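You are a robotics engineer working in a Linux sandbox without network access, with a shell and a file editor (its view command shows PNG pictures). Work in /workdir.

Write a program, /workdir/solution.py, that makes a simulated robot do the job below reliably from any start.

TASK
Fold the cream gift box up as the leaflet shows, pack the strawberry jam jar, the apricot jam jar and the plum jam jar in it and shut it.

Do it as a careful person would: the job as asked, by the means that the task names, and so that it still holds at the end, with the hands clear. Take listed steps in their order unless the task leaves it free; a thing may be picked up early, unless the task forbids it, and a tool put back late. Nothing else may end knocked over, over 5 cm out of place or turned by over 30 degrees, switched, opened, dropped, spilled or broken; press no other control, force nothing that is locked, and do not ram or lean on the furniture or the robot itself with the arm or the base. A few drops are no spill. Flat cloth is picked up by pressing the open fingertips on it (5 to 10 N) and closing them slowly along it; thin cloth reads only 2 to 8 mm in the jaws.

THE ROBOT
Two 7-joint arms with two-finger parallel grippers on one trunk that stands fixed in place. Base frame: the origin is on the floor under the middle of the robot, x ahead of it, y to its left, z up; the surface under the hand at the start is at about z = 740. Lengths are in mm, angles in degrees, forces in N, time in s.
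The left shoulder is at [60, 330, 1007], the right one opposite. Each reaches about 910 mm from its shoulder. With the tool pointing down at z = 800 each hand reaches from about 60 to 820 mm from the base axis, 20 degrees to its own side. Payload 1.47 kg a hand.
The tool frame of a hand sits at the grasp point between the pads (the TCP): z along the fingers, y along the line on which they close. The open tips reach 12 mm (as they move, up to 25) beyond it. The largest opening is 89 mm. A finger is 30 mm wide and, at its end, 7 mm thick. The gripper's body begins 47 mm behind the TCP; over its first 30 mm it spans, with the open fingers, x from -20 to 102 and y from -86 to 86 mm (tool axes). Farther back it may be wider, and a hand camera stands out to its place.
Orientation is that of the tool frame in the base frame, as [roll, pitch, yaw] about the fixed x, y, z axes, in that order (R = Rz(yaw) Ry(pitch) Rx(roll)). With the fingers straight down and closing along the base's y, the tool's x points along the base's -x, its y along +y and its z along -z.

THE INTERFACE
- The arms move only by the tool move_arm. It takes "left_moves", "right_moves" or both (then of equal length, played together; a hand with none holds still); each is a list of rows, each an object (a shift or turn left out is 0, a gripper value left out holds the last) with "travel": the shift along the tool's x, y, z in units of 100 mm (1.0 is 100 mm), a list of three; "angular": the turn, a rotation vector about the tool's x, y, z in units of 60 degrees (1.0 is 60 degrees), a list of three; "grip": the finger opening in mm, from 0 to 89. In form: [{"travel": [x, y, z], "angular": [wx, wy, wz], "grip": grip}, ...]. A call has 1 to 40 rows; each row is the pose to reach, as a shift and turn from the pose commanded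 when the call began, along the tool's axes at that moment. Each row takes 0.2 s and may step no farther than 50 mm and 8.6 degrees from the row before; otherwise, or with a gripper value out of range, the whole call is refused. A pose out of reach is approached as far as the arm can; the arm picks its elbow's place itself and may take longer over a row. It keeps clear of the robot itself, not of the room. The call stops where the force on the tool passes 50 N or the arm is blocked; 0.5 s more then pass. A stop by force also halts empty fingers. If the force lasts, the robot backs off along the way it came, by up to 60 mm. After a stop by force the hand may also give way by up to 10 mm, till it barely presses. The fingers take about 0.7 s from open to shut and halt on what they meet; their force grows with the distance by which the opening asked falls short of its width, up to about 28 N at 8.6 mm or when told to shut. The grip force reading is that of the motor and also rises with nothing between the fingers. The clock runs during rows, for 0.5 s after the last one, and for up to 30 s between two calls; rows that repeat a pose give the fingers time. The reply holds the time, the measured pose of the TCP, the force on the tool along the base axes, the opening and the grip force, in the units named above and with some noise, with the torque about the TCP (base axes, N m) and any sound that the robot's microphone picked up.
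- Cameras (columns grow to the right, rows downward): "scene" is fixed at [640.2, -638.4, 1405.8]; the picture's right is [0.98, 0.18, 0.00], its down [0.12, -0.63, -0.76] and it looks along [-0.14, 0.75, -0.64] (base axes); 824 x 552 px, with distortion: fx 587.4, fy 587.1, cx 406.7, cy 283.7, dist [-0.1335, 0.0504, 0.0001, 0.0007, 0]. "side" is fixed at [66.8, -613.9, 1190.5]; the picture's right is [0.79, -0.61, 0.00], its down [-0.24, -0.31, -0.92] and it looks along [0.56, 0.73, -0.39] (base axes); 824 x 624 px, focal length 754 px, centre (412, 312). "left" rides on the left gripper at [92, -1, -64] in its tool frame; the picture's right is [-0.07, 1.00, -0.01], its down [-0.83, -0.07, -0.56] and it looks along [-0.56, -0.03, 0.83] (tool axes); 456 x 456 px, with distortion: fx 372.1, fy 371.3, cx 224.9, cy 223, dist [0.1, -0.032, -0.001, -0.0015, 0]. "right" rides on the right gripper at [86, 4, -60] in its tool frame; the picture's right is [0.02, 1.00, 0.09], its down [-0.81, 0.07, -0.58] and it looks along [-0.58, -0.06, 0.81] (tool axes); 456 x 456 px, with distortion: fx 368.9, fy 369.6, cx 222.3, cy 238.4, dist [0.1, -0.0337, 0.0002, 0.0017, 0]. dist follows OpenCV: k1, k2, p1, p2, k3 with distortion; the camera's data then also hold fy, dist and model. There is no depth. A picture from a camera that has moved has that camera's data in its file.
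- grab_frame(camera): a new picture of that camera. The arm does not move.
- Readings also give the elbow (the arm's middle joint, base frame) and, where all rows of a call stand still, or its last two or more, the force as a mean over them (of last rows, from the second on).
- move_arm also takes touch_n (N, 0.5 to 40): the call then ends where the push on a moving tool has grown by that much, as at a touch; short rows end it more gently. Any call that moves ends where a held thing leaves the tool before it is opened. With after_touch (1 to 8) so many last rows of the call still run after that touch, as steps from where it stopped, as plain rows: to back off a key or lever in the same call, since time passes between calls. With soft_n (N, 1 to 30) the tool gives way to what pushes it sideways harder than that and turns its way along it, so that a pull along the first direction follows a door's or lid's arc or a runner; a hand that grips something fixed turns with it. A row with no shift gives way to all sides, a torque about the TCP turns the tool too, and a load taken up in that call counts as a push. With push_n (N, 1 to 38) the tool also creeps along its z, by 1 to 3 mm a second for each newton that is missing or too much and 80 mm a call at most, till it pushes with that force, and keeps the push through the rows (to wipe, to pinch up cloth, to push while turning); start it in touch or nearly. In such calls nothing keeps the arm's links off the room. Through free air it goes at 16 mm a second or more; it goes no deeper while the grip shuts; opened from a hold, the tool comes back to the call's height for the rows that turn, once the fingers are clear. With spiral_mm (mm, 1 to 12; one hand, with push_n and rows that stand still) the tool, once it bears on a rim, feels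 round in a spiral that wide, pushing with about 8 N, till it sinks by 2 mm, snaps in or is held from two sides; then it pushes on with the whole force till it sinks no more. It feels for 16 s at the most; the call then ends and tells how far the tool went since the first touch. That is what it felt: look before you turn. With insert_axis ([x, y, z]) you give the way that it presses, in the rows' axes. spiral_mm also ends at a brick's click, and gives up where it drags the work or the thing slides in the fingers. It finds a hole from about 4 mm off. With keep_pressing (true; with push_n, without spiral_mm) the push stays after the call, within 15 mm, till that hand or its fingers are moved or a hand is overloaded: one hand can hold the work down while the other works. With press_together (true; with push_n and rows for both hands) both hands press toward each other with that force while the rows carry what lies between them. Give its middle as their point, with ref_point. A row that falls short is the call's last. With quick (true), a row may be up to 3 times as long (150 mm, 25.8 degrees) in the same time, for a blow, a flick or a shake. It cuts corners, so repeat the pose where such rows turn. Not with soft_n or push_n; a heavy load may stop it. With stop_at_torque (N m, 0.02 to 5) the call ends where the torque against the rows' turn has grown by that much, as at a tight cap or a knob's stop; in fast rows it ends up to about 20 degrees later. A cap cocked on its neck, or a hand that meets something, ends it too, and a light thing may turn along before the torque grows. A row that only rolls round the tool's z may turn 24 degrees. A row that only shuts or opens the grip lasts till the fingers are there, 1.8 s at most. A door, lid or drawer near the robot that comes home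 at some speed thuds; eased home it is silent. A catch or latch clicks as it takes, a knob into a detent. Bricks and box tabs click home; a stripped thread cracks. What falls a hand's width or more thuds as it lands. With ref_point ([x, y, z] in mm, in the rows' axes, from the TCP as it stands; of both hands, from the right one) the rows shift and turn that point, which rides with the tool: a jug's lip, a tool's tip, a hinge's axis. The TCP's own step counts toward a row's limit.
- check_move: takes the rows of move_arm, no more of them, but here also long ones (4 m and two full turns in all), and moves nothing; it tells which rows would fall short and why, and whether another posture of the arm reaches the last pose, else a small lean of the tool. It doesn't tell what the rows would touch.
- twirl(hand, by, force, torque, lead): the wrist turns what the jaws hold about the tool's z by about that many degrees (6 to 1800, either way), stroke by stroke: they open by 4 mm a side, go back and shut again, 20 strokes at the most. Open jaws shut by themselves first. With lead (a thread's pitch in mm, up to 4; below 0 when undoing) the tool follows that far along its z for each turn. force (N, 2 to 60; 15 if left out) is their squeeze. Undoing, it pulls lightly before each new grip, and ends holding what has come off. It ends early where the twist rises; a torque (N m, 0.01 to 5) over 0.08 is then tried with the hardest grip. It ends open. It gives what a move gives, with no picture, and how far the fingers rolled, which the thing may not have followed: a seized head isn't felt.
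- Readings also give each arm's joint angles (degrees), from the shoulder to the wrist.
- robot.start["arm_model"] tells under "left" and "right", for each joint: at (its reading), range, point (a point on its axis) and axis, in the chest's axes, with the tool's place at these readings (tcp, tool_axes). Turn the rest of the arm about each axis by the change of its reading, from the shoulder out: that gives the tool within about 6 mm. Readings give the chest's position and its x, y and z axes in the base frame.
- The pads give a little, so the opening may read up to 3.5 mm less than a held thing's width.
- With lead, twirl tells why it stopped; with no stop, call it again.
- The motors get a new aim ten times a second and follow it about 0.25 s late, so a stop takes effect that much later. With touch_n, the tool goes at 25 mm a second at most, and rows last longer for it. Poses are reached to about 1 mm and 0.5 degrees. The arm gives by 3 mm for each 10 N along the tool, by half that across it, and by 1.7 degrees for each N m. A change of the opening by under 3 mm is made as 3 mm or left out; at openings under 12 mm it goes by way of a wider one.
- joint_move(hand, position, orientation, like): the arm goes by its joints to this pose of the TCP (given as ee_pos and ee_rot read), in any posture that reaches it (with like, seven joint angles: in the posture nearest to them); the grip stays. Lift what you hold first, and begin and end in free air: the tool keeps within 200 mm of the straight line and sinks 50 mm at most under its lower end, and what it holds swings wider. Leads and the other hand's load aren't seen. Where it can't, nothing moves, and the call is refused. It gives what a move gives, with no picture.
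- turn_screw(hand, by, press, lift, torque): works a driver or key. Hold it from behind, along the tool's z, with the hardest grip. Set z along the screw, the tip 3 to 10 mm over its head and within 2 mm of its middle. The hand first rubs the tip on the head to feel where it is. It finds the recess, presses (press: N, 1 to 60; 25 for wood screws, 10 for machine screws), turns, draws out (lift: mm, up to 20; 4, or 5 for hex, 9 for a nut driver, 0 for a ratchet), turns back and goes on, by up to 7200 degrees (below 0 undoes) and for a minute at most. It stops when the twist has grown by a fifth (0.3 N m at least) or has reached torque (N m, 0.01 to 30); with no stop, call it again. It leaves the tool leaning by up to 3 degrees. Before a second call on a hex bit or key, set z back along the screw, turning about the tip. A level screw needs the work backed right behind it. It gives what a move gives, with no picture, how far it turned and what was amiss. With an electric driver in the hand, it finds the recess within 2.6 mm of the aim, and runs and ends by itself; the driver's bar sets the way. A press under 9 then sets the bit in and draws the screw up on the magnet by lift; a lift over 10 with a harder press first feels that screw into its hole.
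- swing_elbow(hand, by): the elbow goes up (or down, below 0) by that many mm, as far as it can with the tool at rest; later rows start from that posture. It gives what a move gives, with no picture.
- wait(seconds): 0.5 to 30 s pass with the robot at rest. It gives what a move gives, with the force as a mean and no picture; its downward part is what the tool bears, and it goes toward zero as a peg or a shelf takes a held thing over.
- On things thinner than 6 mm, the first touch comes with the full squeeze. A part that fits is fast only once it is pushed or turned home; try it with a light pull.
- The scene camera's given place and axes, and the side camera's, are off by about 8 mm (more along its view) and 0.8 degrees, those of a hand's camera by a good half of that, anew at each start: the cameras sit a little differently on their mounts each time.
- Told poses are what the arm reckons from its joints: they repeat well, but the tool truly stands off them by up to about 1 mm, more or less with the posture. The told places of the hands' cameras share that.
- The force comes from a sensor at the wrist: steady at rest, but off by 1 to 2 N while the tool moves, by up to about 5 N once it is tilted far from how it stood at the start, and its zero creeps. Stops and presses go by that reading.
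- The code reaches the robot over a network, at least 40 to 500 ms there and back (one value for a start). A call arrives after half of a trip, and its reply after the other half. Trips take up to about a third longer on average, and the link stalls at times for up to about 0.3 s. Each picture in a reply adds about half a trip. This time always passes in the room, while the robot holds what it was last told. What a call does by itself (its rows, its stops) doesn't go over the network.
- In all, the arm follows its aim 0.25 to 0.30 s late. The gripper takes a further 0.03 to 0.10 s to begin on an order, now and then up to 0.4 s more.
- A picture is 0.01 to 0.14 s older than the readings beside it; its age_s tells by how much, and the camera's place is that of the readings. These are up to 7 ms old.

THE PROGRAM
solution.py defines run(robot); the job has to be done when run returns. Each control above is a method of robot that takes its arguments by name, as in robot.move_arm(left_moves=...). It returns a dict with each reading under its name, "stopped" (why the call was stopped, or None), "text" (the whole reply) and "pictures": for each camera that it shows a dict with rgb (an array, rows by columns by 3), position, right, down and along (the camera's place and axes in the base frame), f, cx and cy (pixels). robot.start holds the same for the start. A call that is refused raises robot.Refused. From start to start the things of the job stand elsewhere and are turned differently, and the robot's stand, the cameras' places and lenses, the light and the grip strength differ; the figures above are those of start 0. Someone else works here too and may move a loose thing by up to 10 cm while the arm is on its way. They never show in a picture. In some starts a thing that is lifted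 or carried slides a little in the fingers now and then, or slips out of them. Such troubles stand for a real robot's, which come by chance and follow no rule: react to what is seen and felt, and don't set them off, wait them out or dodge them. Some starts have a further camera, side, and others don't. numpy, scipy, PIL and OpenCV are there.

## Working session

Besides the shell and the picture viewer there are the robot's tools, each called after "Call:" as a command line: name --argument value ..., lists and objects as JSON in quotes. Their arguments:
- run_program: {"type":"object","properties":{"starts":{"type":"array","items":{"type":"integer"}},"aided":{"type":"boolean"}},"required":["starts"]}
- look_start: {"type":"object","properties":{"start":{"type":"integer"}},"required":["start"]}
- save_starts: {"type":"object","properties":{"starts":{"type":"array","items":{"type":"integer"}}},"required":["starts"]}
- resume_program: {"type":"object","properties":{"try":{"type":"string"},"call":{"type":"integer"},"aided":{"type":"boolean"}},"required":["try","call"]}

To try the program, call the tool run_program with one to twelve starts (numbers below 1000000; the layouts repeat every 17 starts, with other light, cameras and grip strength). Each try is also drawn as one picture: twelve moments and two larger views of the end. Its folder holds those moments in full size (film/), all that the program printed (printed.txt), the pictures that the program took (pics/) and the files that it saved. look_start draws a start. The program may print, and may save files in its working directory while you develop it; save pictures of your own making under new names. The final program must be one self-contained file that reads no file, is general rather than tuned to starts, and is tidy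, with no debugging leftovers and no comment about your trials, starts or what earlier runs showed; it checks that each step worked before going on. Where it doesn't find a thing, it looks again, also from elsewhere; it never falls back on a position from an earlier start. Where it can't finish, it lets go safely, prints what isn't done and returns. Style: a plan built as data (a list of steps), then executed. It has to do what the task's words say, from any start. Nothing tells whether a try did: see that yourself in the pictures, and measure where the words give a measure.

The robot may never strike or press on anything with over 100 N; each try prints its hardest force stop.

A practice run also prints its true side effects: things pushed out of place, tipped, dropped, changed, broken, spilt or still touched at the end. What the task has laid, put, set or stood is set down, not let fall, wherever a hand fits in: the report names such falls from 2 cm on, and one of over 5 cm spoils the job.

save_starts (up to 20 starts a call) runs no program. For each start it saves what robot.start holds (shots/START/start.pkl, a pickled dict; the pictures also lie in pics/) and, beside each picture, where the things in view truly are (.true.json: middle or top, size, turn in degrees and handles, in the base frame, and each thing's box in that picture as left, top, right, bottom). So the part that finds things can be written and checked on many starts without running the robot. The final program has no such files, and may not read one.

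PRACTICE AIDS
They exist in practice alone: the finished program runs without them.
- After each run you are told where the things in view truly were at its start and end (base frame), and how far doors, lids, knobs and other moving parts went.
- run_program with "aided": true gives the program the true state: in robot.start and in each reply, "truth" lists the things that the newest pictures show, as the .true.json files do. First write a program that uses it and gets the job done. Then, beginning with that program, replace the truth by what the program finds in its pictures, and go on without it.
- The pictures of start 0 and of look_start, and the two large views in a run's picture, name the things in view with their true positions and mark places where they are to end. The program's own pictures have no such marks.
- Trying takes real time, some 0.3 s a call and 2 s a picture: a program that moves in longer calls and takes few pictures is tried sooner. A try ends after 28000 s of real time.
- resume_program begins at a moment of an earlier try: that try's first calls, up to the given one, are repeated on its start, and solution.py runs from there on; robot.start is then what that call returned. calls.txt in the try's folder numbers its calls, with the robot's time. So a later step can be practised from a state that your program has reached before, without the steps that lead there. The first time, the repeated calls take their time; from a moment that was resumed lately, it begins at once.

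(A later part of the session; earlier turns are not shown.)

```bash
cd /workdir && sed -n 73,112p runs/092_start5107/calls.txt | tr '\n' ';'; P=runs/092_start5107/pics; python3 dev/mont.py a 3 1 $P/085_left.png $P/089_left.png $P/110_left.png $P/118_left.png $P/125_left.png $P/131_left.png; cat src/d_job.py
```

```text
73 136.7 s move_arm;74 138.9 s move_arm;75 141.2 s move_arm;76 142.6 s move_arm;77 144.2 s joint_move;78 146.9 s move_arm;79 148.4 s move_arm;80 150.8 s move_arm;81 152.5 s move_arm;82 154.0 s move_arm;83 155.9 s move_arm;84 157.4 s move_arm;85 158.9 s joint_move;86 160.3 s move_arm;87 161.9 s joint_move;88 163.3 s move_arm;89 164.8 s wait;90 165.4 s grab_frame;91 167.2 s move_arm;92 168.7 s move_arm;93 170.1 s move_arm;94 171.6 s wait;95 172.1 s grab_frame;96 172.9 s grab_frame;97 173.6 s grab_frame;98 174.4 s grab_frame;99 177.5 s move_arm;100 180.8 s move_arm;101 182.4 s move_arm;102 183.9 s wait;103 184.4 s grab_frame;104 185.2 s grab_frame;105 186.9 s move_arm;106 188.4 s move_arm;107 189.9 s move_arm;108 191.4 s wait;109 191.9 s grab_frame;110 192.7 s grab_frame;111 194.6 s move_arm;112 196.3 s move_arm;

# ---------------------------------------------------------------- what is known, and the hands at the box

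Tip = namedtuple("Tip", "point axes opening spot", defaults=(0, (0, 0, 0)))
Tip.__doc__ = "A hand in the box frame. The spot, in tool axes from the middle of the fingertips, is at the point."

MIRROR_X, MIRROR_Y = np.diag([-1.0, 1, 1]), np.diag([1.0, -1, 1])
FROM_FRONT, FROM_SIDE, FROM_MIDDLE = down(-90), down(0), down(180)
EASY_REACH = 670
BERTH = 18
TABLE_REACH = 680

# Each round of looking: x, y to the hand's own side, and the camera's azimuth for the right hand.
SURVEYS = [[(450, 190, 140), (470, 190, 90), (500, 200, 0)],
           [(560, 300, -70), (620, 260, 0), (600, 220, 70), (560, 220, 140)]]


class Job:
    """The robot and all that it has found out."""

    def __init__(self, robot):
        self.robot, self.rig = robot, Rig(robot, robot.start)
        self.mounts = {camera: np.zeros(6) for camera in robot.start["pictures"]}
        self.box = self.table = self.work_place = self.carry = None
        self.jars, self.packed, self.presses, self.rolled = [], [], {}, {}

    def travel(self, goals, load=None):
        """Take the hands to their goals, over or round the box and the jars. One of these may be the load."""
        things = cKDTree(np.vstack([thing.surface() for thing in (self.box, *self.jars, *self.packed)
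                                    if thing is not load]))
        body = HAND_BODY + ([(0, 0, 26, 28)] if load else [])

        def cost(hand, path):
            poses = [row[hand] for row in self.rig.interpolate({hand: [self.rig.aim[hand]] + path}, 15, 12)]
            spheres = np.array([hand_spheres(pose, body) for pose in poses])
            centres, radii = (spheres[1:, :, :3] + spheres[:-1, :, :3]) / 2, spheres[0, :, 3]
            crowding = (np.maximum(BERTH + radii - things.query(centres, distance_upper_bound=80)[0], 0) ** 2
                        + 0.1 * np.maximum(radii - self.table.clearance(centres), 0) ** 2)
            return np.sum(np.max((crowding + 3) * np.linalg.norm(np.diff(spheres, axis=0), axis=2), axis=1))

        def detour(hand, path):
            options = [self._bent_path(hand, path, height, aside)
                       for height in (0, 100, 140, 190, 270) for aside in (-500, 210, 250, 290)]
            return min([path] + [option for option in options if option], key=lambda option: cost(hand, option))

        self.rig.travel(goals, load is not None, detour)

    def _bent_path(self, hand, path, height, aside):
        """The path with its middle part at least that high and that far to the hand's side of the box."""
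        start, goal, side = self.rig.aim[hand], path[-1], vec(SIGN[hand], 1, 1)
        a, b = (self.box.to_base(side * np.maximum(side * self.box.from_base(end.position), (aside, -np.inf, height)))
                for end in (start, goal))
        if np.allclose([a, b], [start.position, goal.position], atol=5):
            return None
        points = np.linspace(a, b, len(path) + 1)
        middle = [pose._replace(position=point) for pose, point in zip([start] + path, points)]
        return middle[:1] + middle + middle[-1:] + [goal]

    def nearer_hand(self, point):
        return min(HANDS, key=lambda hand: np.linalg.norm(point - self.rig.arms[hand].shoulder))

    def view(self, camera, picture):
        return View(camera, picture, robot_spheres(self.rig, camera), self.mounts[camera])

    def look(self, cameras=None):
        self.rig.settle()
        return [self.view(camera, self.robot.grab_frame(camera=camera)["pictures"][camera])
                for camera in cameras or self.mounts]

    def locate(self, views, expected=None, unsure=(), search=0):
        """Find the box anew. The expected folds have just been made; the unsure ones are searched widely."""
        expected = expected or {}
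        spreads = {"x": 4, "y": 4, "yaw": 1.5}
        guess = self.box.changed(expected)
        spreads.update({panel: 6 if panel in expected else 2 for panel in [*guess.loose_panels(), *unsure]})

        def refined(box):
            box = fit(box, views, spreads, windows=(8, 5))
            for panel in unsure:
                ends = self.box[panel], expected[panel], expected[panel] / 2
                box = search_fold(box.changed({panel: expected[panel]}), views, panel,
                                  np.arange(min(ends) - 10, 92 if panel == "lid" else max(ends) + 25, 2))
            return fit(box, views, spreads, windows=(5, 3, 2, 2))

        box = refined(search_place(guess, views, search, search / 3, 5) if search else guess)
        for shape, reach, turn, step in ((guess, 20, 5, 4), (guess, 120, 30, 8), (self.box, 120, 30, 8)):
            count, share = agreement(box, views)
            if share < 0.55:
                moved = refined(search_place(search_place(shape, views, reach, turn, step), views, 9, 4, 3))
                if agreement(moved, views)[1] > share + max(0.12, 45 / (count + 1)):
                    box = moved
        self.box = box.changed({panel: expected[panel] for panel in unsure
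                                if panel not in guess.loose_panels() and box[panel] > expected[panel] - 12})

    def find_jar_again(self, jar, views, reach=160):
        """The jar where it stands now, or None."""
        others = [other.origin for other in self.jars + self.packed if other is not jar]
        found = [seen for seen in find_jars(views, self.box, jar, reach)
                 if self.table.depth(seen.origin) > 0
                 and all(np.linalg.norm(seen.origin - other) > 20 for other in others)]
        if not found:
            return None
        nearest = min(found, key=lambda seen: np.linalg.norm(seen.origin - jar.origin))
        return fit(nearest, views, {"x": 5, "y": 5, "z": 1, "width": 1}, windows=(8, 5, 3, 2))

    def track_jars(self, views):
        """Note the new places of jars that have been moved."""
        for index, jar in enumerate(self.jars):
            seen = self.find_jar_again(jar, views)
            if seen and np.linalg.norm(seen.origin - jar.origin) > 20:
                self.jars[index] = jar.changed({"x": seen["x"], "y": seen["y"]})

    def look_around(self, stops):
        """Pictures of the whole table, from high above it."""
        views = []
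        for x, y, azimuth in stops:
            goals = {hand: Pose(vec(x, -SIGN[hand] * y, 1060), down(SIGN[hand] * azimuth), 89) for hand in HANDS}
            (self if self.table else self.rig).travel(goals)
            views += self.look(HANDS)
        return views + self.look([camera for camera in self.mounts if camera not in HANDS])


class Hands:
    """One hand, or both as mirror images, driven in the box frame."""

    def __init__(self, job, *names):
        self.job, self.rig, self.names, self.name = job, job.rig, names, names[0]

    @property
    def box(self):
        return self.job.box

    def exact_pose(self, name, tip, box):
        point, axes, opening, spot = Tip(*tip)
        if name == LEFT:
            point, axes, spot = MIRROR_X @ point, MIRROR_X @ axes @ MIRROR_Y, MIRROR_Y @ spot
        axes = box.axes @ axes
        return Pose(box.to_base(point) - axes @ (spot + finger_reach(opening) * EZ), axes, opening)

    def pose(self, name, tip, box=None):
        box = box or self.box
        pivot = box.to_base(vec(*tip[0]) * (SIGN[name], 1, 1))
        return self.rig.arms[name].reaching(self.exact_pose(name, tip, box), pivot)

    def reaches(self, tip, box):
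        return self.rig.arms[self.name].stretch(*self.exact_pose(self.name, tip, box)[:2]) < FULL_STRETCH

    def tip(self, spot=(0, 0, 0)):
        """Where the spot of the fingertips is measured to be."""
        position, axes, opening = self.rig.pose(self.name)
        offset = vec(*spot) * (1, SIGN[self.name], 1) + finger_reach(opening) * EZ
        return self.box.from_base(position + axes @ offset) * (SIGN[self.name], 1, 1)

    def force(self):
        return self.rig.force(self.name) @ self.box.axes * (SIGN[self.name], 1, 1)

    def lean_needed(self, point, least, most):
        """How far the hand has to lean toward the front to reach the point with ease."""
        offset = self.pose(self.name, (point, FROM_FRONT)).position - self.rig.arms[self.name].shoulder
        return np.interp(np.linalg.norm(offset[:2]), (EASY_REACH - 130, EASY_REACH + 20), (least, most))

    def _move(self, paths, options):
        for name in self.names:
            self.job.presses.pop(name, None)
        stopped = self.rig.move(paths, **options)
        if stopped and "touch_n" not in options:
            raise Setback(stopped)
        return bool(stopped)

    def go(self, tips, **options):
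        """Follow the tips. With touch_n, returns whether something was touched."""
        return self._move({name: [self.pose(name, tip) for tip in tips] for name in self.names}, options)

    def fly(self, *tip):
        self.job.travel({name: self.pose(name, tip) for name in self.names})

    def view_from_above(self):
        over_work = (205, -25, 190), down(-20), 89
        self.job.travel({name: self.pose(name, over_work, self.job.work_place) for name in self.names})

    def shift(self, by, opening=None, **options):
        paths = {}
        for name in self.names:
            aim = self.rig.aim[name]
            paths[name] = [Pose(aim.position + self.box.axes @ (vec(*by) * (SIGN[name], 1, 1)), aim.axes,
                                aim.opening if opening is None else opening)]
        return self._move(paths, options)

    def touch(self, point, axes, opening=0, spot=(0, 0, 0), otherwise=None):
        """Come down on a surface near the point's height, and return its true height."""
        self.go([(point + 4.5 * EZ, axes, opening, spot)], rest=1)
        if self.go([(point - 6 * EZ, axes, opening, spot)], step=1.3, touch_n=2):
            return self.tip(spot)[2]
        if otherwise is None:
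            raise Setback("the fingers found nothing to touch")
        self.go([((*point[:2], otherwise), axes, opening, spot)], rest=1)
        return otherwise

    def press(self, force):
        """Press down and keep on; the hand is drawn in by as much as the arm bends out."""
        aim = self.rig.aim[self.name]
        inward = 0.15 * force * unit((self.rig.arms[self.name].shoulder - aim.position) * (1, 1, 0))
        self._move({self.name: [aim._replace(position=aim.position + inward)]},
                   dict(step=0.04 * force, rest=4, push_n=force, keep_pressing=True,
                        insert_axis=(-aim.axes[2]).tolist()))
        self.job.presses[self.name] = force

    def back_off(self):
        """Let go of what the hands pinch and draw them back."""
        poses = {name: self.rig.pose(name) for name in self.names}
        self._move({name: [pose._replace(opening=pose.opening + 10)] * 4 for name, pose in poses.items()}, {})
        self._move({name: [Pose(position + 40 * (EZ - axes[:, 2]), axes, min(opening + 10, 89))]
                    for name, (position, axes, opening) in poses.items()}, dict(step=15))

    def stop_pressing(self, rise):
        if self.name in self.job.presses:
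            self.shift((0, 0, rise), step=20, rest=1)
            self.rig.adopt_measured_pose(self.name)
```

View /workdir/dev/v/a.png

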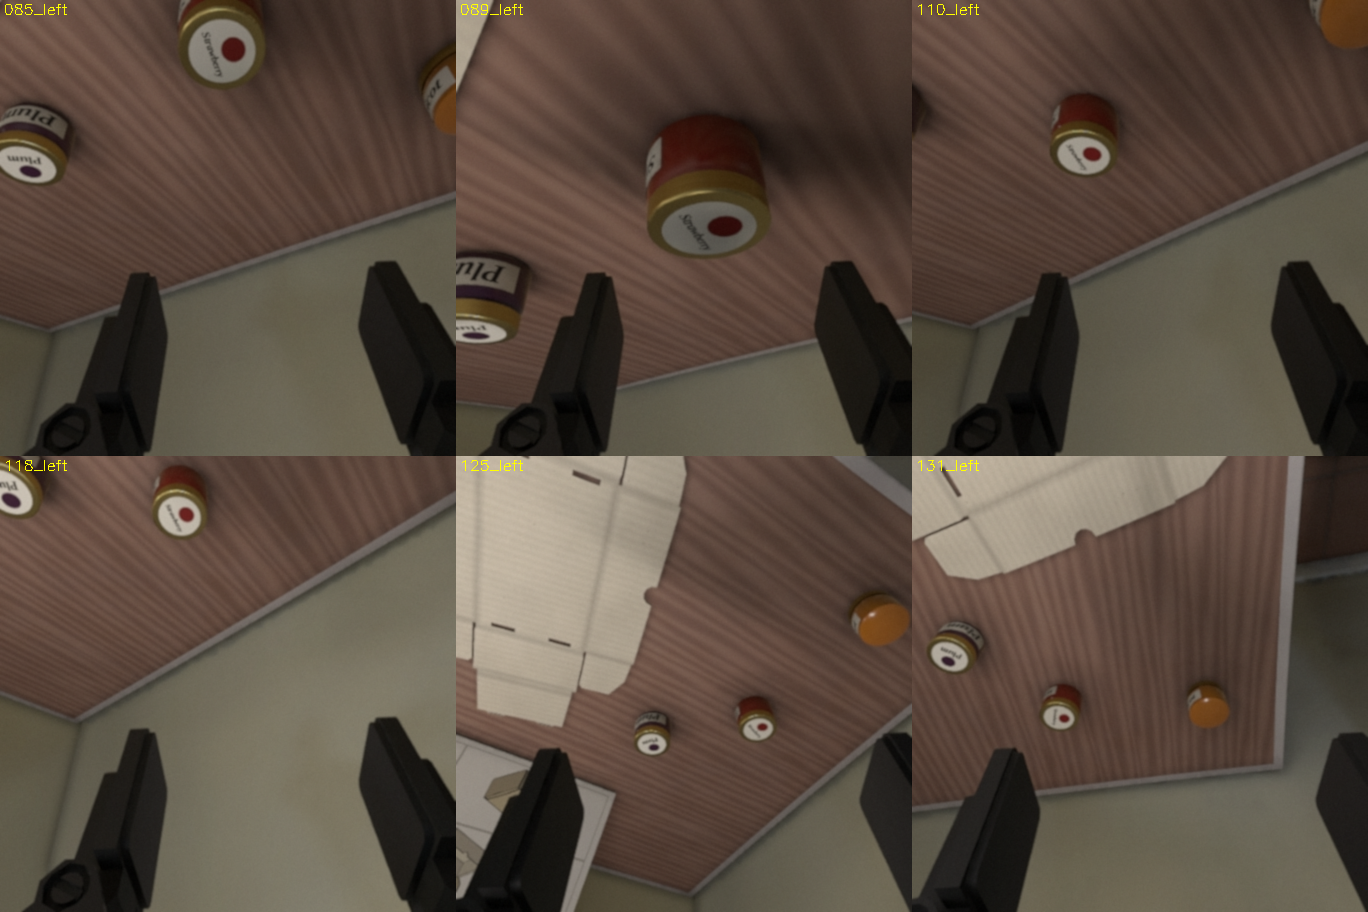

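```bash
cd /workdir && cat src/a_base.py
```

```text
"""Fold a cardboard gift box, pack three jam jars in it and shut it.

Lengths are in mm, angles in degrees, forces in N. The box frame has its origin
on the table under the middle of the box's base, with X to the right, Y toward
the lid and Z up. Hand movements are written for the right hand in that frame
and are mirrored for the left hand. The steps of the job are listed in PLAN.
"""
import re
from collections import namedtuple

import cv2
import numpy as np
from scipy import ndimage
from scipy.spatial import cKDTree
from scipy.spatial.transform import Rotation

LEFT, RIGHT = "left", "right"
HANDS = (LEFT, RIGHT)
SIGN = {LEFT: -1, RIGHT: 1}
EX, EY, EZ = np.eye(3)


class Setback(Exception):
    """A step went wrong."""


# ---------------------------------------------------------------- geometry

def vec(*values):
    return np.array(values, float)


def unit(v):
    return np.asarray(v, float) / np.linalg.norm(v, axis=-1, keepdims=True)


def sind(angle):
    return np.sin(np.radians(angle))


def cosd(angle):
    return np.cos(np.radians(angle))


def wrap(angle):
    return (angle + 180) % 360 - 180


def heading(azimuth):
    return vec(cosd(azimuth), sind(azimuth), 0)


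def azimuth_of(v):
    return np.degrees(np.arctan2(v[1], v[0]))


def rot(axis, angle):
    x, y, z = unit(axis)
    cross = np.array([[0, -z, y], [z, 0, -x], [-y, x, 0]])
    return np.eye(3) + sind(angle) * cross + (1 - cosd(angle)) * cross @ cross


def down(azimuth):
    """Fingers straight down, with the hand's camera toward the azimuth."""
    x = heading(azimuth)
    return np.column_stack([x, np.cross(-EZ, x), -EZ])


def lean(axes, azimuth, angle):
    """Tilt a hand so that its wrist goes toward the azimuth."""
    return rot(heading(azimuth + 90), angle) @ axes


def swung(point, axes, pivot, axis, angle):
    """A point and orientation, turned about a hinge."""
    turn = rot(axis, angle)
    return vec(*pivot) + turn @ (vec(*point) - pivot), turn @ axes


def finger_reach(opening):
    """How far the fingertips stand beyond the TCP."""
    return np.sqrt(55 ** 2 - (opening / 2 - 9) ** 2) - 30


# ---------------------------------------------------------------- the robot

Pose = namedtuple("Pose", "position axes opening")
ELBOW_DRIFT = {LEFT: 10, RIGHT: 25}
FREE_AIR = 930
WRIST_TO_TCP = 247
WRIST_OFFSET = 76
FULL_STRETCH = 630
HAND_BODY = [(0, 0, -85, 58), (-45, 0, -95, 30), (90, 0, -80, 32), (55, 0, -110, 20),
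             (0, 0, -150, 45), (0, 0, -210, 45)]


def hand_spheres(pose, extra=HAND_BODY):
    """Spheres (x, y, z, radius) that cover a hand's fingers, and more that are given in the tool frame."""
    tip = finger_reach(pose.opening)
    parts = np.array([(x, side * (pose.opening / 2 + out), tip - up, radius) for side in (1, -1) for x in (8, -8)
                      for out, up, radius in ((3, 6, 10), (8, 20, 13), (13, 36, 16), (20, 58, 24))] + extra)
    return np.column_stack([pose.position + parts[:, :3] @ pose.axes.T, parts[:, 3]])


class Kinematics:
    """Forward and inverse kinematics of one arm."""

    def __init__(self, start, hand):
        model, chest = start["arm_model"][hand], vec(*start["chest position"])
        self.home = np.array(model["at"])
        self.points = np.array(model["point"]) + chest
        self.joint_axes = unit(model["axis"])
        self.tcp = vec(*model["tcp"]) + chest
        self.tool = Rotation.from_matrix(np.transpose(model["tool_axes"])).as_matrix()
        self.shoulder = self.points[0]
        self.roll_sign = np.sign(self.joint_axes[6] @ self.tool[:, 2])

    def forward(self, joints):
        """The TCP, the tool's axes, and a point and the axis of each joint."""
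        turn, shift, points, axes = np.eye(3), np.zeros(3), [], []
        for point, axis, angle in zip(self.points, self.joint_axes, joints - self.home):
            points.append(turn @ point + shift)
            axes.append(turn @ axis)
            own = rot(axis, angle)
            shift = shift + turn @ (point - own @ point)
            turn = turn @ own
        return turn @ self.tcp + shift, turn @ self.tool, np.array(points), np.array(axes)

    def stretch(self, position, axes):
        """How far the wrist's centre is from the shoulder, for a pose near the end of the arm's reach."""
        offset = position - WRIST_TO_TCP * axes[:, 2] - self.shoulder
        along = offset @ axes[:, 2]
        return np.hypot(along, np.linalg.norm(offset - along * axes[:, 2]) - WRIST_OFFSET)

    def reaching(self, pose, pivot):
        """The pose, leaned about the pivot toward the shoulder as far as the arm's length requires."""
        axis = np.cross(pose.axes[:, 2], pivot - self.shoulder)
        for angle in np.arange(0, 25, 0.5):
            position, axes = swung(pose.position, pose.axes, pivot, axis, angle)
            if self.stretch(position, axes) < FULL_STRETCH:
                break
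        return Pose(position, axes, pose.opening)

    def inverse(self, position, axes, swivel=0):
        """Joint angles with the elbow up and the upper arm rolled by the swivel."""
        wrist = position - WRIST_TO_TCP * axes[:, 2] - self.shoulder
        joints = vec(azimuth_of(wrist) * self.joint_axes[0][2] - swivel, 10, swivel, 100, 0, 70, 0)
        free = [0, 1, 3, 4, 5]
        for _ in range(30):
            tcp, tool, points, spins = self.forward(joints)
            error = np.r_[position - tcp, 300 * np.cross(tool[:, 2], axes[:, 2])]
            if np.linalg.norm(error) < 0.1:
                break
            tilts = spins - np.outer(spins @ tool[:, 2], tool[:, 2])
            jacobian = np.vstack([np.cross(spins, tcp - points).T, 300 * tilts.T])[:, free]
            step = np.degrees(np.linalg.solve(jacobian.T @ jacobian + 100 * np.eye(5), jacobian.T @ error))
            joints[free] += step * min(1, 20 / np.abs(step).max())
        joints[6] = azimuth_of((tool[:, 0] @ axes[:, 0], np.cross(tool[:, 0], axes[:, 0]) @ spins[6]))
        return joints


class Rig:
    """Both arms, driven along poses in the base frame."""

    MAX_ROWS = 40

    def __init__(self, robot, start):
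        self.robot = robot
        self.reply = robot.start
        self.arms = {hand: Kinematics(start, hand) for hand in HANDS}
        self.aim = {hand: self.pose(hand) for hand in HANDS}
        self.clicks = 0

    def pose(self, hand):
        axes = Rotation.from_euler("xyz", self.reply[hand + "_ee_rot"], degrees=True).as_matrix()
        return Pose(vec(*self.reply[hand + "_ee_pos"]), axes, self.reply[hand + "_grip_width"])

    def joints(self, hand):
        return vec(*self.reply[hand + "_joint angles"])

    def force(self, hand):
        return vec(*self.reply.get(hand + "_mean force", self.reply[hand + "_force"]))

    def adopt_measured_pose(self, hand):
        self.aim[hand] = self.pose(hand)._replace(opening=self.aim[hand].opening)

    def settle(self):
        self.reply = self.robot.wait(seconds=0.5)

    def move(self, paths, step=40, turn=8, rest=0, loaded=False, **options):
        """Follow one list of poses per hand. Returns why the arms were stopped, or None."""
        rows = self.interpolate(paths, step, turn)
        rows += rows[-1:] * rest
        while rows:
            batch = rows[:self.MAX_ROWS]
            moves = {hand + "_moves": [self._relative(hand, row[hand]) for row in batch] for hand in paths}
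            self.reply = self.robot.move_arm(**moves, **options)
            self.clicks += str(self.reply.get("heard")).count("click")
            self.aim.update(batch[-1])
            stopped = self.reply["stopped"]
            cut_short = stopped or "".join(str(note) for key, note in self.reply.items() if "out of reach" in key)
            if cut_short or "push_n" in options:
                for hand in paths:
                    self.adopt_measured_pose(hand)
            if stopped and (loaded or "held thing left" not in stopped):
                return stopped
            last = re.search(r"row (\d+)", cut_short)
            rows = rows[max(1, int(last.group(1)) - bool(stopped)) if last else len(batch):]
            rows = self.interpolate({hand: [row[hand] for row in rows] for hand in paths}, step + 1, turn + 0.5)
        return None

    def travel(self, goals, loaded=False, detour=lambda hand, path: path):
        """Go through free air, rolling each wrist the way that its range allows."""
        for hand in goals:
            if np.linalg.norm(self.pose(hand).position - self.aim[hand].position) > 6:
                self.adopt_measured_pose(hand)
            self.tend_posture(hand, self.aim[hand])
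        paths = {hand: detour(hand, self._route(hand, goal)) for hand, goal in goals.items()}
        by_wall = LEFT in goals and max(self.swivel(LEFT, self.aim[LEFT]), self.swivel(LEFT, goals[LEFT])) > 8
        pace = dict(loaded=True) if loaded else dict(step=70, turn=20, quick=True)
        for indices in np.array_split(range(max(map(len, paths.values()))), 3 if by_wall else 1):
            leg = {hand: [path[min(index, len(path) - 1)] for index in indices] for hand, path in paths.items()}
            if by_wall:
                self.tend_posture(LEFT, leg[LEFT][-1])
            stopped = self.move(leg, rest=1, **pace)
            if stopped:
                raise Setback(stopped)
        for hand, goal in goals.items():
            if np.linalg.norm(self.pose(hand).position - goal.position) > 25:
                raise Setback(f"the {hand} hand did not get to its place")

    def swivel(self, hand, pose):
        """The roll of the upper arm that keeps the left elbow off the wall beside it."""
        if hand == RIGHT:
            return 0
        return np.clip(-1.1 * self.arms[hand].inverse(pose.position, pose.axes)[1], -8, 26)

    def tend_posture(self, hand, coming):
        """With the tool at rest, set the elbow for the coming pose and turn back a wrist that has flipped over."""
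        (position, axes, _), joints, swivel = self.aim[hand], self.joints(hand), self.swivel(hand, coming)
        wanted = self.arms[hand].inverse(position, axes, swivel)
        drifted = abs(joints[2] - swivel) > ELBOW_DRIFT[hand] and np.abs(wanted - joints).max() < 70
        flipped = joints[5] < 0 < wanted[5] and position[2] > FREE_AIR
        if (drifted or flipped) and abs(wanted[6]) < 172:
            try:
                self.reply = self.robot.joint_move(
                    hand=hand, position=position.tolist(), like=wanted.tolist(),
                    orientation=Rotation.from_matrix(axes).as_euler("xyz", degrees=True).tolist())
            except self.robot.Refused:
                pass

    def _route(self, hand, goal):
        arm, start = self.arms[hand], self.aim[hand]
        normal = np.cross(start.axes[:, 2], goal.axes[:, 2]) + 1e-9
        tilt = azimuth_of((start.axes[:, 2] @ goal.axes[:, 2], np.linalg.norm(normal)))
        roll = azimuth_of(((rot(normal, tilt) @ start.axes).T @ goal.axes)[:, 0])
        needed = (arm.inverse(goal.position, goal.axes)[6] - self.joints(hand)[6]) * arm.roll_sign
        roll += 360 * np.round((needed - roll) / 360)
        return [Pose(start.position + t * (goal.position - start.position),
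                     rot(normal, t * tilt) @ start.axes @ rot(EZ, t * roll),
                     start.opening + t * (goal.opening - start.opening)) for t in (1 / 3, 2 / 3, 1)]

    def interpolate(self, paths, step, turn):
        rows, here = [], {hand: self.aim[hand] for hand in paths}
        for goals in zip(*paths.values()):
            there = dict(zip(paths, goals))
            shifts = {hand: there[hand].position - here[hand].position for hand in paths}
            turns = {hand: Rotation.from_matrix(here[hand].axes.T @ there[hand].axes).as_rotvec()
                     for hand in paths}
            count = max(max(np.linalg.norm(shifts[hand]) / step, np.degrees(np.linalg.norm(turns[hand])) / turn)
                        for hand in paths)
            for t in np.linspace(0, 1, max(1, int(np.ceil(count))) + 1)[1:]:
                rows.append({hand: Pose(here[hand].position + t * shifts[hand],
                                        here[hand].axes @ Rotation.from_rotvec(t * turns[hand]).as_matrix(),
                                        (1 - t) * here[hand].opening + t * there[hand].opening)
                             for hand in paths})
            here = there
        return rows

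    def _relative(self, hand, pose):
        position, axes, _ = self.aim[hand]
        return {"travel": (axes.T @ (pose.position - position) / 100).tolist(),
                "angular": (Rotation.from_matrix(axes.T @ pose.axes).as_rotvec(degrees=True) / 60).tolist(),
                "grip": float(np.clip(pose.opening, 0, 89))}
```

```bash
cd /workdir && cat src/h_plan.py; cat dev/mk.py
```

```text
# ---------------------------------------------------------------- the plan

Step = namedtuple("Step", "name hands action arguments folds checks back", defaults=((), None, {}, 0))
Step.__doc__ = """An action of some hands. After a step with folds (panels and their usual angles) the box is
found anew, and the panels in checks must lie in their ranges. A failed step is taken up again, back steps earlier."""

TRIES = 6


def end_wall_steps(end):
    wall, ear = f"{END_NAME[end]} wall", f"right {END_NAME[end]} ear"
    return [
        Step(f"bend the {ear} up", [RIGHT], bend_ear, [end], {ear: 19}, {ear: (12, 70)}),
        Step(f"raise the {wall}", [RIGHT], raise_wall, [end], {wall: 26, ear: 24}, {wall: (17, 80)}, back=1),
    ]


def overbend_step(end, action):
    wall = f"{END_NAME[end]} wall"
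    ears = {f"{side} {END_NAME[end]} ear": -43 for side in HANDS}
    return Step(f"fold the {wall} upright", [RIGHT], action, [], {wall: 98, "lid": 0, **ears}, {wall: (84, 120)})


def side_steps(side):
    outer, top, inner = f"{side} outer wall", f"{side} wall top", f"{side} inner wall"
    front_ear, back_ear = f"{side} front ear", f"{side} back ear"
    return [
        Step(f"fold the {front_ear} in", [side], fold_ear, [FRONT], {front_ear: 83}, {front_ear: (68, 115)}),
        Step(f"fold the {back_ear} in", [side], fold_ear, [BACK], {back_ear: 83}, {back_ear: (68, 115)}),
        Step(f"bend the {side} side up", [side], bend_side, [], {outer: 1, top: 10, inner: 2}, {top: (4, 60)}),
        Step(f"raise the {side} side", [side], raise_side, [], {outer: 40, top: 15, inner: 3},
             {outer: (28, 80)}, back=1),
        Step(f"roll the {inner} in", [side], roll_side, [],
             {outer: 90, top: 89, inner: 91, front_ear: 90, back_ear: 90, "front wall": 89.5, "back wall": 89.5},
             {outer: (78, 112)}),
    ]


PLAN = [
    Step("find the blank and the jars", HANDS, survey),
    Step("set aside the jars that are in the way", HANDS, clear_jars),
    Step("slide the blank to the work place", [RIGHT], slide_blank, back=1),
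    Step("measure the blank closely", HANDS, calibrate),
    Step("hold the base down", [LEFT], hold_down, [50, 72, 30], back=2),
    *end_wall_steps(BACK),
    *end_wall_steps(FRONT),
    Step("hold the left side down", [LEFT], hold_down, [184, 85, 28]),
    overbend_step(BACK, crease_back_wall),
    overbend_step(FRONT, crease_front_wall),
    Step("hold the base between the walls", [RIGHT], hold_inside),
    Step("let go of the left side", [LEFT], leave_hold, [0], {"back wall": 89}, {"back wall": (70, 110)}),
    *side_steps(LEFT),
    Step("hold the left wall", [LEFT], hold_side_wall, [30]),
    Step("let go of the base", [RIGHT], leave_hold, [130], {}),
    *side_steps(RIGHT),
    Step("let go of the left wall", [LEFT], leave_side_wall, [], {}),
    Step("press the left wall home", [LEFT], reseat_wall, [], {}),
    Step("pack the first jar", HANDS, pack_jar, [(0, 24)], {}),
    Step("pack the second jar", HANDS, pack_jar, [(35, -16)], {}),
    Step("pack the third jar", HANDS, pack_jar, [(-35, -16)], {}),
    Step("turn the box into reach", [LEFT], turn_box, [], {}),
    Step("bend the lid's wings", HANDS, bend_wings, [], {"left lid wing": 48, "right lid wing": 48},
         {"left lid wing": (25, 100), "right lid wing": (25, 100)}),
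    *[Step(f"fold the {side} wing in", [side, other], crease_wing, [], {f"{side} lid wing": 91, "lid": 0},
           {f"{side} lid wing": (80, 110)}) for side, other in ((RIGHT, LEFT), (LEFT, RIGHT))],
    Step("back the box", [LEFT], back_the_box, [], {}),
    Step("bend the tuck flap", [RIGHT], bend_flap, [], {"lid": 2, "tuck flap": 52},
         {"lid": (-20, 100), "tuck flap": (FLAP_BENT, 125)}),
    Step("shut the lid", [RIGHT], shut_lid, [], {"lid": 90, "tuck flap": 89}, {"lid": (85, 100)}, back=2),
    Step("take the hands away", [LEFT], leave_back, [], {"lid": 90}, {"lid": (83, 100)}, back=3),
]


def faults(job, step):
    """Look at the box and list the step's folds that are not as they should be."""
    if step.folds is not None:
        views = job.look()
        job.locate(views, step.folds, step.checks)
        job.track_jars(views)
        count, share = agreement(job.box, views)
        if count > 300 and share < 0.35:
            return ["the box does not look as it should"]
    return [f"the {panel} stands at {job.box[panel]:.0f} degrees"
            for panel, (low, high) in step.checks.items() if not low <= job.box[panel] <= high]


def take_step(job, step):
    hands = Hands(job, *step.hands)
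    step.action(hands, *step.arguments)
    if faults(job, step):
        hands.view_from_above()
        seen = faults(job, step)
        if seen:
            raise Setback(" and ".join(seen))


def recover(job, step):
    """Get the step's hands clear, renew the other hand's hold and see how the box stands now."""
    free = [hand for hand in step.hands if not (job.carry and job.carry.hand == hand)]
    if job.table:
        Hands(job, *free).back_off()
        for hand, force in list(job.presses.items()):
            Hands(job, hand).press(force)
        Hands(job, *free).view_from_above()
        faults(job, step._replace(folds=step.folds or {}))


def let_go(job):
    """Put back a jar that is still in the hand and take both hands off the box."""
    if job.carry:
        job.carry.set_aside(job.carry.jar.origin)
    for hand in HANDS:
        Hands(job, hand).back_off()


def attempt(action, job, *arguments):
    """Run an action and return what went wrong, or None."""
    try:
        action(job, *arguments)
    except (Setback, job.robot.Refused) as trouble:
        return trouble
    return None


def run(robot):
    job, index, failures = Job(robot), 0, [0] * len(PLAN)
    while index < len(PLAN):
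        step = PLAN[index]
        trouble = attempt(take_step, job, step)
        if trouble is None:
            index += 1
            continue
        print(f"Could not {step.name}: {trouble}.")
        failures[index] += 1
        if failures[index] == TRIES:
            attempt(let_go, job)
            print("Not done:", "; ".join(step.name for step in PLAN[index:]) + ".")
            return
        attempt(recover, job, step)
        index -= step.back
    print("The box is folded, packed and shut.")
"""mk.py [final] | [key=value ...] [resume=runs/X:step]"""
import sys, glob, pickle, base64, zlib, py_compile
src=''.join(open(f).read() for f in sorted(glob.glob('/workdir/src/[a-z]_*.py')))
if sys.argv[1:]!=['final']:
    cfg=dict(a.split('=') for a in sys.argv[1:]); res=None; extra=cfg.pop('extra',None)
    if 'resume' in cfg:
        d,st=cfg.pop('resume').split(':'); d=glob.glob(f'/workdir/runs/{d}*')[0]; S=pickle.load(open(d+'/state.pkl','rb'))
        n=int(st); print('resume',d,'call',n,'step',S['steps'][n][0])
        res=base64.b64encode(zlib.compress(pickle.dumps(dict(state=S['steps'][n],table=S['table'],start=S['start'],n=n)))).decode()
    src+=f"\nCFG={ {k:int(v) for k,v in cfg.items()} }\nRESUME={res!r}\n"+open('/workdir/dev/shim.py').read()+(open(f'/workdir/dev/{extra}.py').read() if extra else '')
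open('/workdir/solution.py','w').write(src); py_compile.compile('/workdir/solution.py',doraise=True)
```

```bash
cd /workdir && cat dev/shim.py; ls runs | tail -30; head -30 runs/091_start34/log.txt | cut -c1-260
```

```text
# ======================= dev shim
import pickle, builtins, time, traceback, os
np.set_printoptions(precision=1, suppress=True, linewidth=220)
_log = open('log.txt', 'w'); _det = open('detail.txt', 'w')
def print(*a):
    builtins.print(*a, file=_log, flush=True); builtins.print(*a, file=_det, flush=True)
def short(k): return ''.join(w[0] for w in k.split())
class Spy:
    def __init__(s, robot):
        s.r = robot; s.start = robot.start; s.Refused = robot.Refused; s.n = 0; s.npic = 0; s.T = {}; s.fresh = {}; s.job = None; s.note(robot.start)
    def note(s, rep):
        tr = rep.get('truth') or []
        for t in tr['things'] if isinstance(tr, dict) else tr:
            s.T[t['name'].replace('cream gift box ', '')] = s.fresh[t['name'].replace('cream gift box ', '')] = t
    def box(s):
        T = s.fresh
        if 'cream gift box' not in T: return None
        t = T['cream gift box']; ys = [t['yaw']]
        for k, o in (('front wall', 180), ('back wall', 0), ('right outer wall', 90), ('left outer wall', -90), ('lid', 0)):
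            if k in T: ys.append(t['yaw'] + wrap(azimuth_of(T[k]['axis']) + o - t['yaw']))
        return Box(dict(x=t['centre'][0], y=t['centre'][1], z=(sum(t['foot_top_z']) + t['centre'][2]) / 3 - 1.5, yaw=np.mean(ys), tilt=t['tilt'], **{k: v['now'] for k, v in T.items() if 'now' in v and k in PANEL_INDEX}))
    def __getattr__(s, name):
        def call(**kw):
            rep = getattr(s.r, name)(**kw); s.n += 1
            if name == 'grab_frame': s.npic += 1; rep['pictures'][kw['camera']]['call'] = s.n
            else: s.fresh = {}
            s.note(rep)
            if name != 'grab_frame' and s.job:
                job = s.job; job.rig.reply = rep; out = f"  [{s.n}] {rep['time']:.0f}"
                for h in HANDS:
                    H = Hands(job, h); mv = '*' if h + '_moves' in kw else ' '
                    out += f" |{mv}{h[0]} {H.tip() if job.box else job.rig.pose(h).position} F{H.force() if job.box else ''} g{rep[h + '_grip_width']}"
                b = s.box()
                if b: out += ' ' + ' '.join(f"{short(k)}={v:.0f}" for k, v in sorted(b.state.items()) if k in PANEL_INDEX and abs(v) > 1.5) + ' @%d,%d,%d/%.1f/%d' % (b['x'], b['y'], b['z'], b['yaw'], b['tilt'])
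                builtins.print(re.sub(' +', ' ', out), file=_det, flush=True)
                if name == 'joint_move': builtins.print('   JM', vec(*s.trace[-1][1][kw['hand']][0]) if s.trace else '', vec(*rep[kw['hand'] + '_joint angles']), file=_det)
                if rep['left_elbow'][1] > 350 and 'left_moves' in kw: print('   !! elbow', s.n, rep['left_elbow'])
                if any(rep[h + '_joint angles'][5] < 3 and h + '_moves' in kw for h in HANDS): print('   !! J6', s.n)
                s.trace.append((s.n, {h: (rep[h + '_joint angles'], rep[h + '_elbow'], rep[h + '_ee_pos'], rep[h + '_ee_rot'], rep[h + '_grip_width']) for h in HANDS}))
                for k, v in rep.items():
                    if not k.startswith(('left_', 'right_', 'chest', 'text', 'time', 'truth', 'pictures', 'arm_model', 'stopped in row', 'stops so far'))  and (k, str(v)) not in s.said and 'joints allow' not in k and v:
                        if 'so far' in k: s.said.add((k, str(v)))
                        if 'blocked' in str(v): print('   joints', rep['left_joint angles'], rep['left_elbow'], rep['right_joint angles'])
                        quiet = k == 'stopped' and ('changed by as' in v or 'held thing' in v)
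                        builtins.print('   !!', s.n, k, v, file=_det, flush=True) if quiet else print('   !!', s.n, k[:150], str(v)[:150])
            return rep
        return call
    trace = []; said = set()
_locate = Job.locate; LOCS = []
def pose4(b): return vec(b['x'], b['y'], b['z'], b['yaw'])
def compare(job, keys=()):
    t = job.robot.box(); b = job.box
    out = ' '.join(f"{short(k)}={b[k]:.0f}" + (f"({t[k]:.0f})" if t and k in t.state else '') for k in PANEL_INDEX if k in keys or t and k in t.state and abs(t[k] - b[k]) > 5)
    return (f"err{wrap(pose4(b) - pose4(t))} " if t else f"{pose4(b)} ") + out
def locate(self, views, expected=None, unsure=(), **kw):
    prior = self.box.state; t0 = time.time(); _locate(self, views, expected, unsure, **kw); t = self.robot.box(); n, a = agreement(self.box, views)
    LOCS.append(dict(step=self.stepname, prior=prior, expected=expected, unsure=list(unsure), truth=t and t.state, got=self.box.state, views=[(v.camera, v.picture.get('call'), v.spheres, v.mount.copy()) for v in views]))
    pickle.dump(LOCS, open('locs.pkl', 'wb'))
    print(re.sub(' +', ' ', f"     loc {n} {a:.2f} {compare(self, unsure)}"))
    if CFG.get('truth') and t: self.box = self.box.changed({k: v for k, v in t.state.items() if k in unsure and abs(v - self.box[k]) > 6 or k in ('x', 'y', 'yaw') and abs(wrap(v - self.box[k])) > 2})
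    if CFG.get('truth'): self.box = self.box.changed({k: expected[k] for k in unsure if not (t and k in t.state) and abs(self.box[k] - expected[k]) > 12})
Job.locate = locate
_track = Job.track_jars
def track(self, views):
    old = list(self.jars); _track(self, views)
    for a, b in zip(old, self.jars):
        if a is not b: print('   JAR moved', a.origin[:2].round(), b.origin[:2].round(), [t['centre'][:2] for k, t in self.robot.T.items() if 'jam jar' in k])
Job.track_jars = track
PLAN0 = list(PLAN); _take = take_step; SAVED = {}
def take_step(job, step):
    i = [s is step for s in PLAN0].index(True); job.stepname = step.name
    SAVED[job.robot.n] = (i, dict(box=job.box and job.box.state, work=job.work_place and job.work_place.state, jars=[j.state for j in job.jars], packed=[j.state for j in job.packed], presses=dict(job.presses), rolled={k: v - job.rig.clicks for k, v in job.rolled.items()}, mounts={k: v.copy() for k, v in job.mounts.items()}, aim={h: tuple(p) for h, p in job.rig.aim.items()}))
    pickle.dump(dict(steps=SAVED, table=job.table and job.table.__dict__, start={k: v for k, v in job.start0.items() if k in ('arm_model', 'chest position')}, trace=Spy.trace), open('state.pkl', 'wb'))
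    if i >= CFG.get('stop', 99): raise SystemExit
    print(f"{i} [{job.robot.n}] t={job.rig.reply['time']:.0f} {step.name}")
    try: _take(job, step)
    except Setback as e:
        print('   SETBACK', str(e)[:200])
        if CFG.get('halt'): job.look(); raise SystemExit
        raise
    if step.action in (survey, calibrate): print('    ', compare(job), 'work', pose4(job.work_place), 'jars', *[j.origin[:2].round() for j in job.jars])
_init = Job.__init__
def init(self, robot):
    global FIRST
    spy = Spy(robot); self.start0 = robot.start
    if RESUME:
        import base64, zlib
        R = pickle.loads(zlib.decompress(base64.b64decode(RESUME))); i, S = R['state']; self.start0 = R['start']
        spy.start = {**robot.start, **R['start'], 'pictures': S['mounts']}
        if 'left_ee_pos' not in robot.start: spy.start = {**robot.wait(seconds=.5), **R['start'], 'pictures': S['mounts']}; R['n'] += 1
        _init(self, spy); spy.n = R['n']
        self.mounts = S['mounts']; self.box = Box(S['box']); self.work_place = Box(S['work']); self.jars = [Jar(j) for j in S['jars']]; self.packed = [Jar(j) for j in S['packed']]; self.presses = S['presses']; self.rolled = S['rolled'] if isinstance(S['rolled'], dict) else {k: 0 for k in S['rolled']}
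        self.table = Table.__new__(Table); self.table.__dict__.update(R['table']); self.rig.aim = {h: Pose(*p) for h, p in S['aim'].items()}
        del PLAN[:CFG.get('first', i)]
    else: _init(self, spy)
    spy.job = self
Job.__init__ = init
_run = run
def run(robot):
    try: _run(robot); print('END')
    except SystemExit: print('HALT')
    except Exception: print(traceback.format_exc()[-1200:])
    S = pickle.load(open('state.pkl', 'rb')); S['trace'] = Spy.trace; pickle.dump(S, open('state.pkl', 'wb'))
079_start32
080_start31
081_start31
082_start31
083_start31
084_start31
085_start31
086_start31
087_start31
088_start31
089_start31
090_start31
091_start34
091_start37
091_start38
091_start39
091_start40
091_start42
091_start47
091_start50
092_start10211
092_start11912
092_start13614
092_start15315
092_start1701
092_start17013
092_start3402
092_start5107
092_start6809
092_start8510
0 [0] t=0 find the blank and the jars
     err[-0.  -1.5 -0.4 -0.1]  work [452.5 -27.5 739.8 -90. ] jars [614. 230.] [684. 111.] [537. 232.]
1 [33] t=44 set aside the jars that are in the way
2 [83] t=112 slide the blank to the work place
 loc 1425 0.99 err[-0.2 -1.6 -0.4 -0.1] 
 loc 1426 0.97 err[ 0.5 -1.2 -0.5 0.1] 
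3 [101] t=131 measure the blank closely
     err[ 0.2 -0.6 -0.5  0.2]  work [452.5 -27.5 739.8 -90. ] jars [662. 253.] [716. 134.] [537. 312.]
4 [128] t=155 hold the base down
 loc 988 0.95 err[ 0.1 -0.8 -0.5 0.2] 
5 [138] t=165 bend the right back ear up
 loc 818 0.94 err[-0.1 -0.4 -0.5 -0. ] rbe=0
 loc 1023 0.95 err[ 0.1 -0.5 -0.5 -0. ] rbe=1(0)
   SETBACK the right back ear stands at 1 degrees
Could not bend the right back ear up: the right back ear stands at 1 degrees.
 loc 1028 0.94 err[ 0. -0.5 -0.5 -0.1] rbe=0(0)
5 [166] t=192 bend the right back ear up
 loc 799 0.93 err[-0.4 -0.1 -0.5 0.1] rbe=19(20)
6 [181] t=209 raise the back wall
 loc 779 0.93 err[-0.4 -1.2 -0.5 0. ] bw=26(26)
7 [192] t=228 bend the right front ear up
 loc 754 0.91 err[ 0.4 -0.9 -0.5 -0. ] rfe=20
8 [204] t=242 raise the front wall
 loc 721 0.90 err[-0.4 -1.3 -0.5 -0. ] fw=25(26)
9 [215] t=260 hold the left side down
 loc 858 0.92 err[-0.2 -1.2 -0.5 -0. ] 
10 [227] t=273 fold the back wall upright
 loc 1228 0.77 err[ 0.4 -1.3 -0.5 -0.1] bw=97(97)
11 [247] t=305 fold the front wall upright
 loc 761 0.71 err[ 0.5 -0.6 -0.5 -0.1] fw=94(95) lfe=-46(-38)
```

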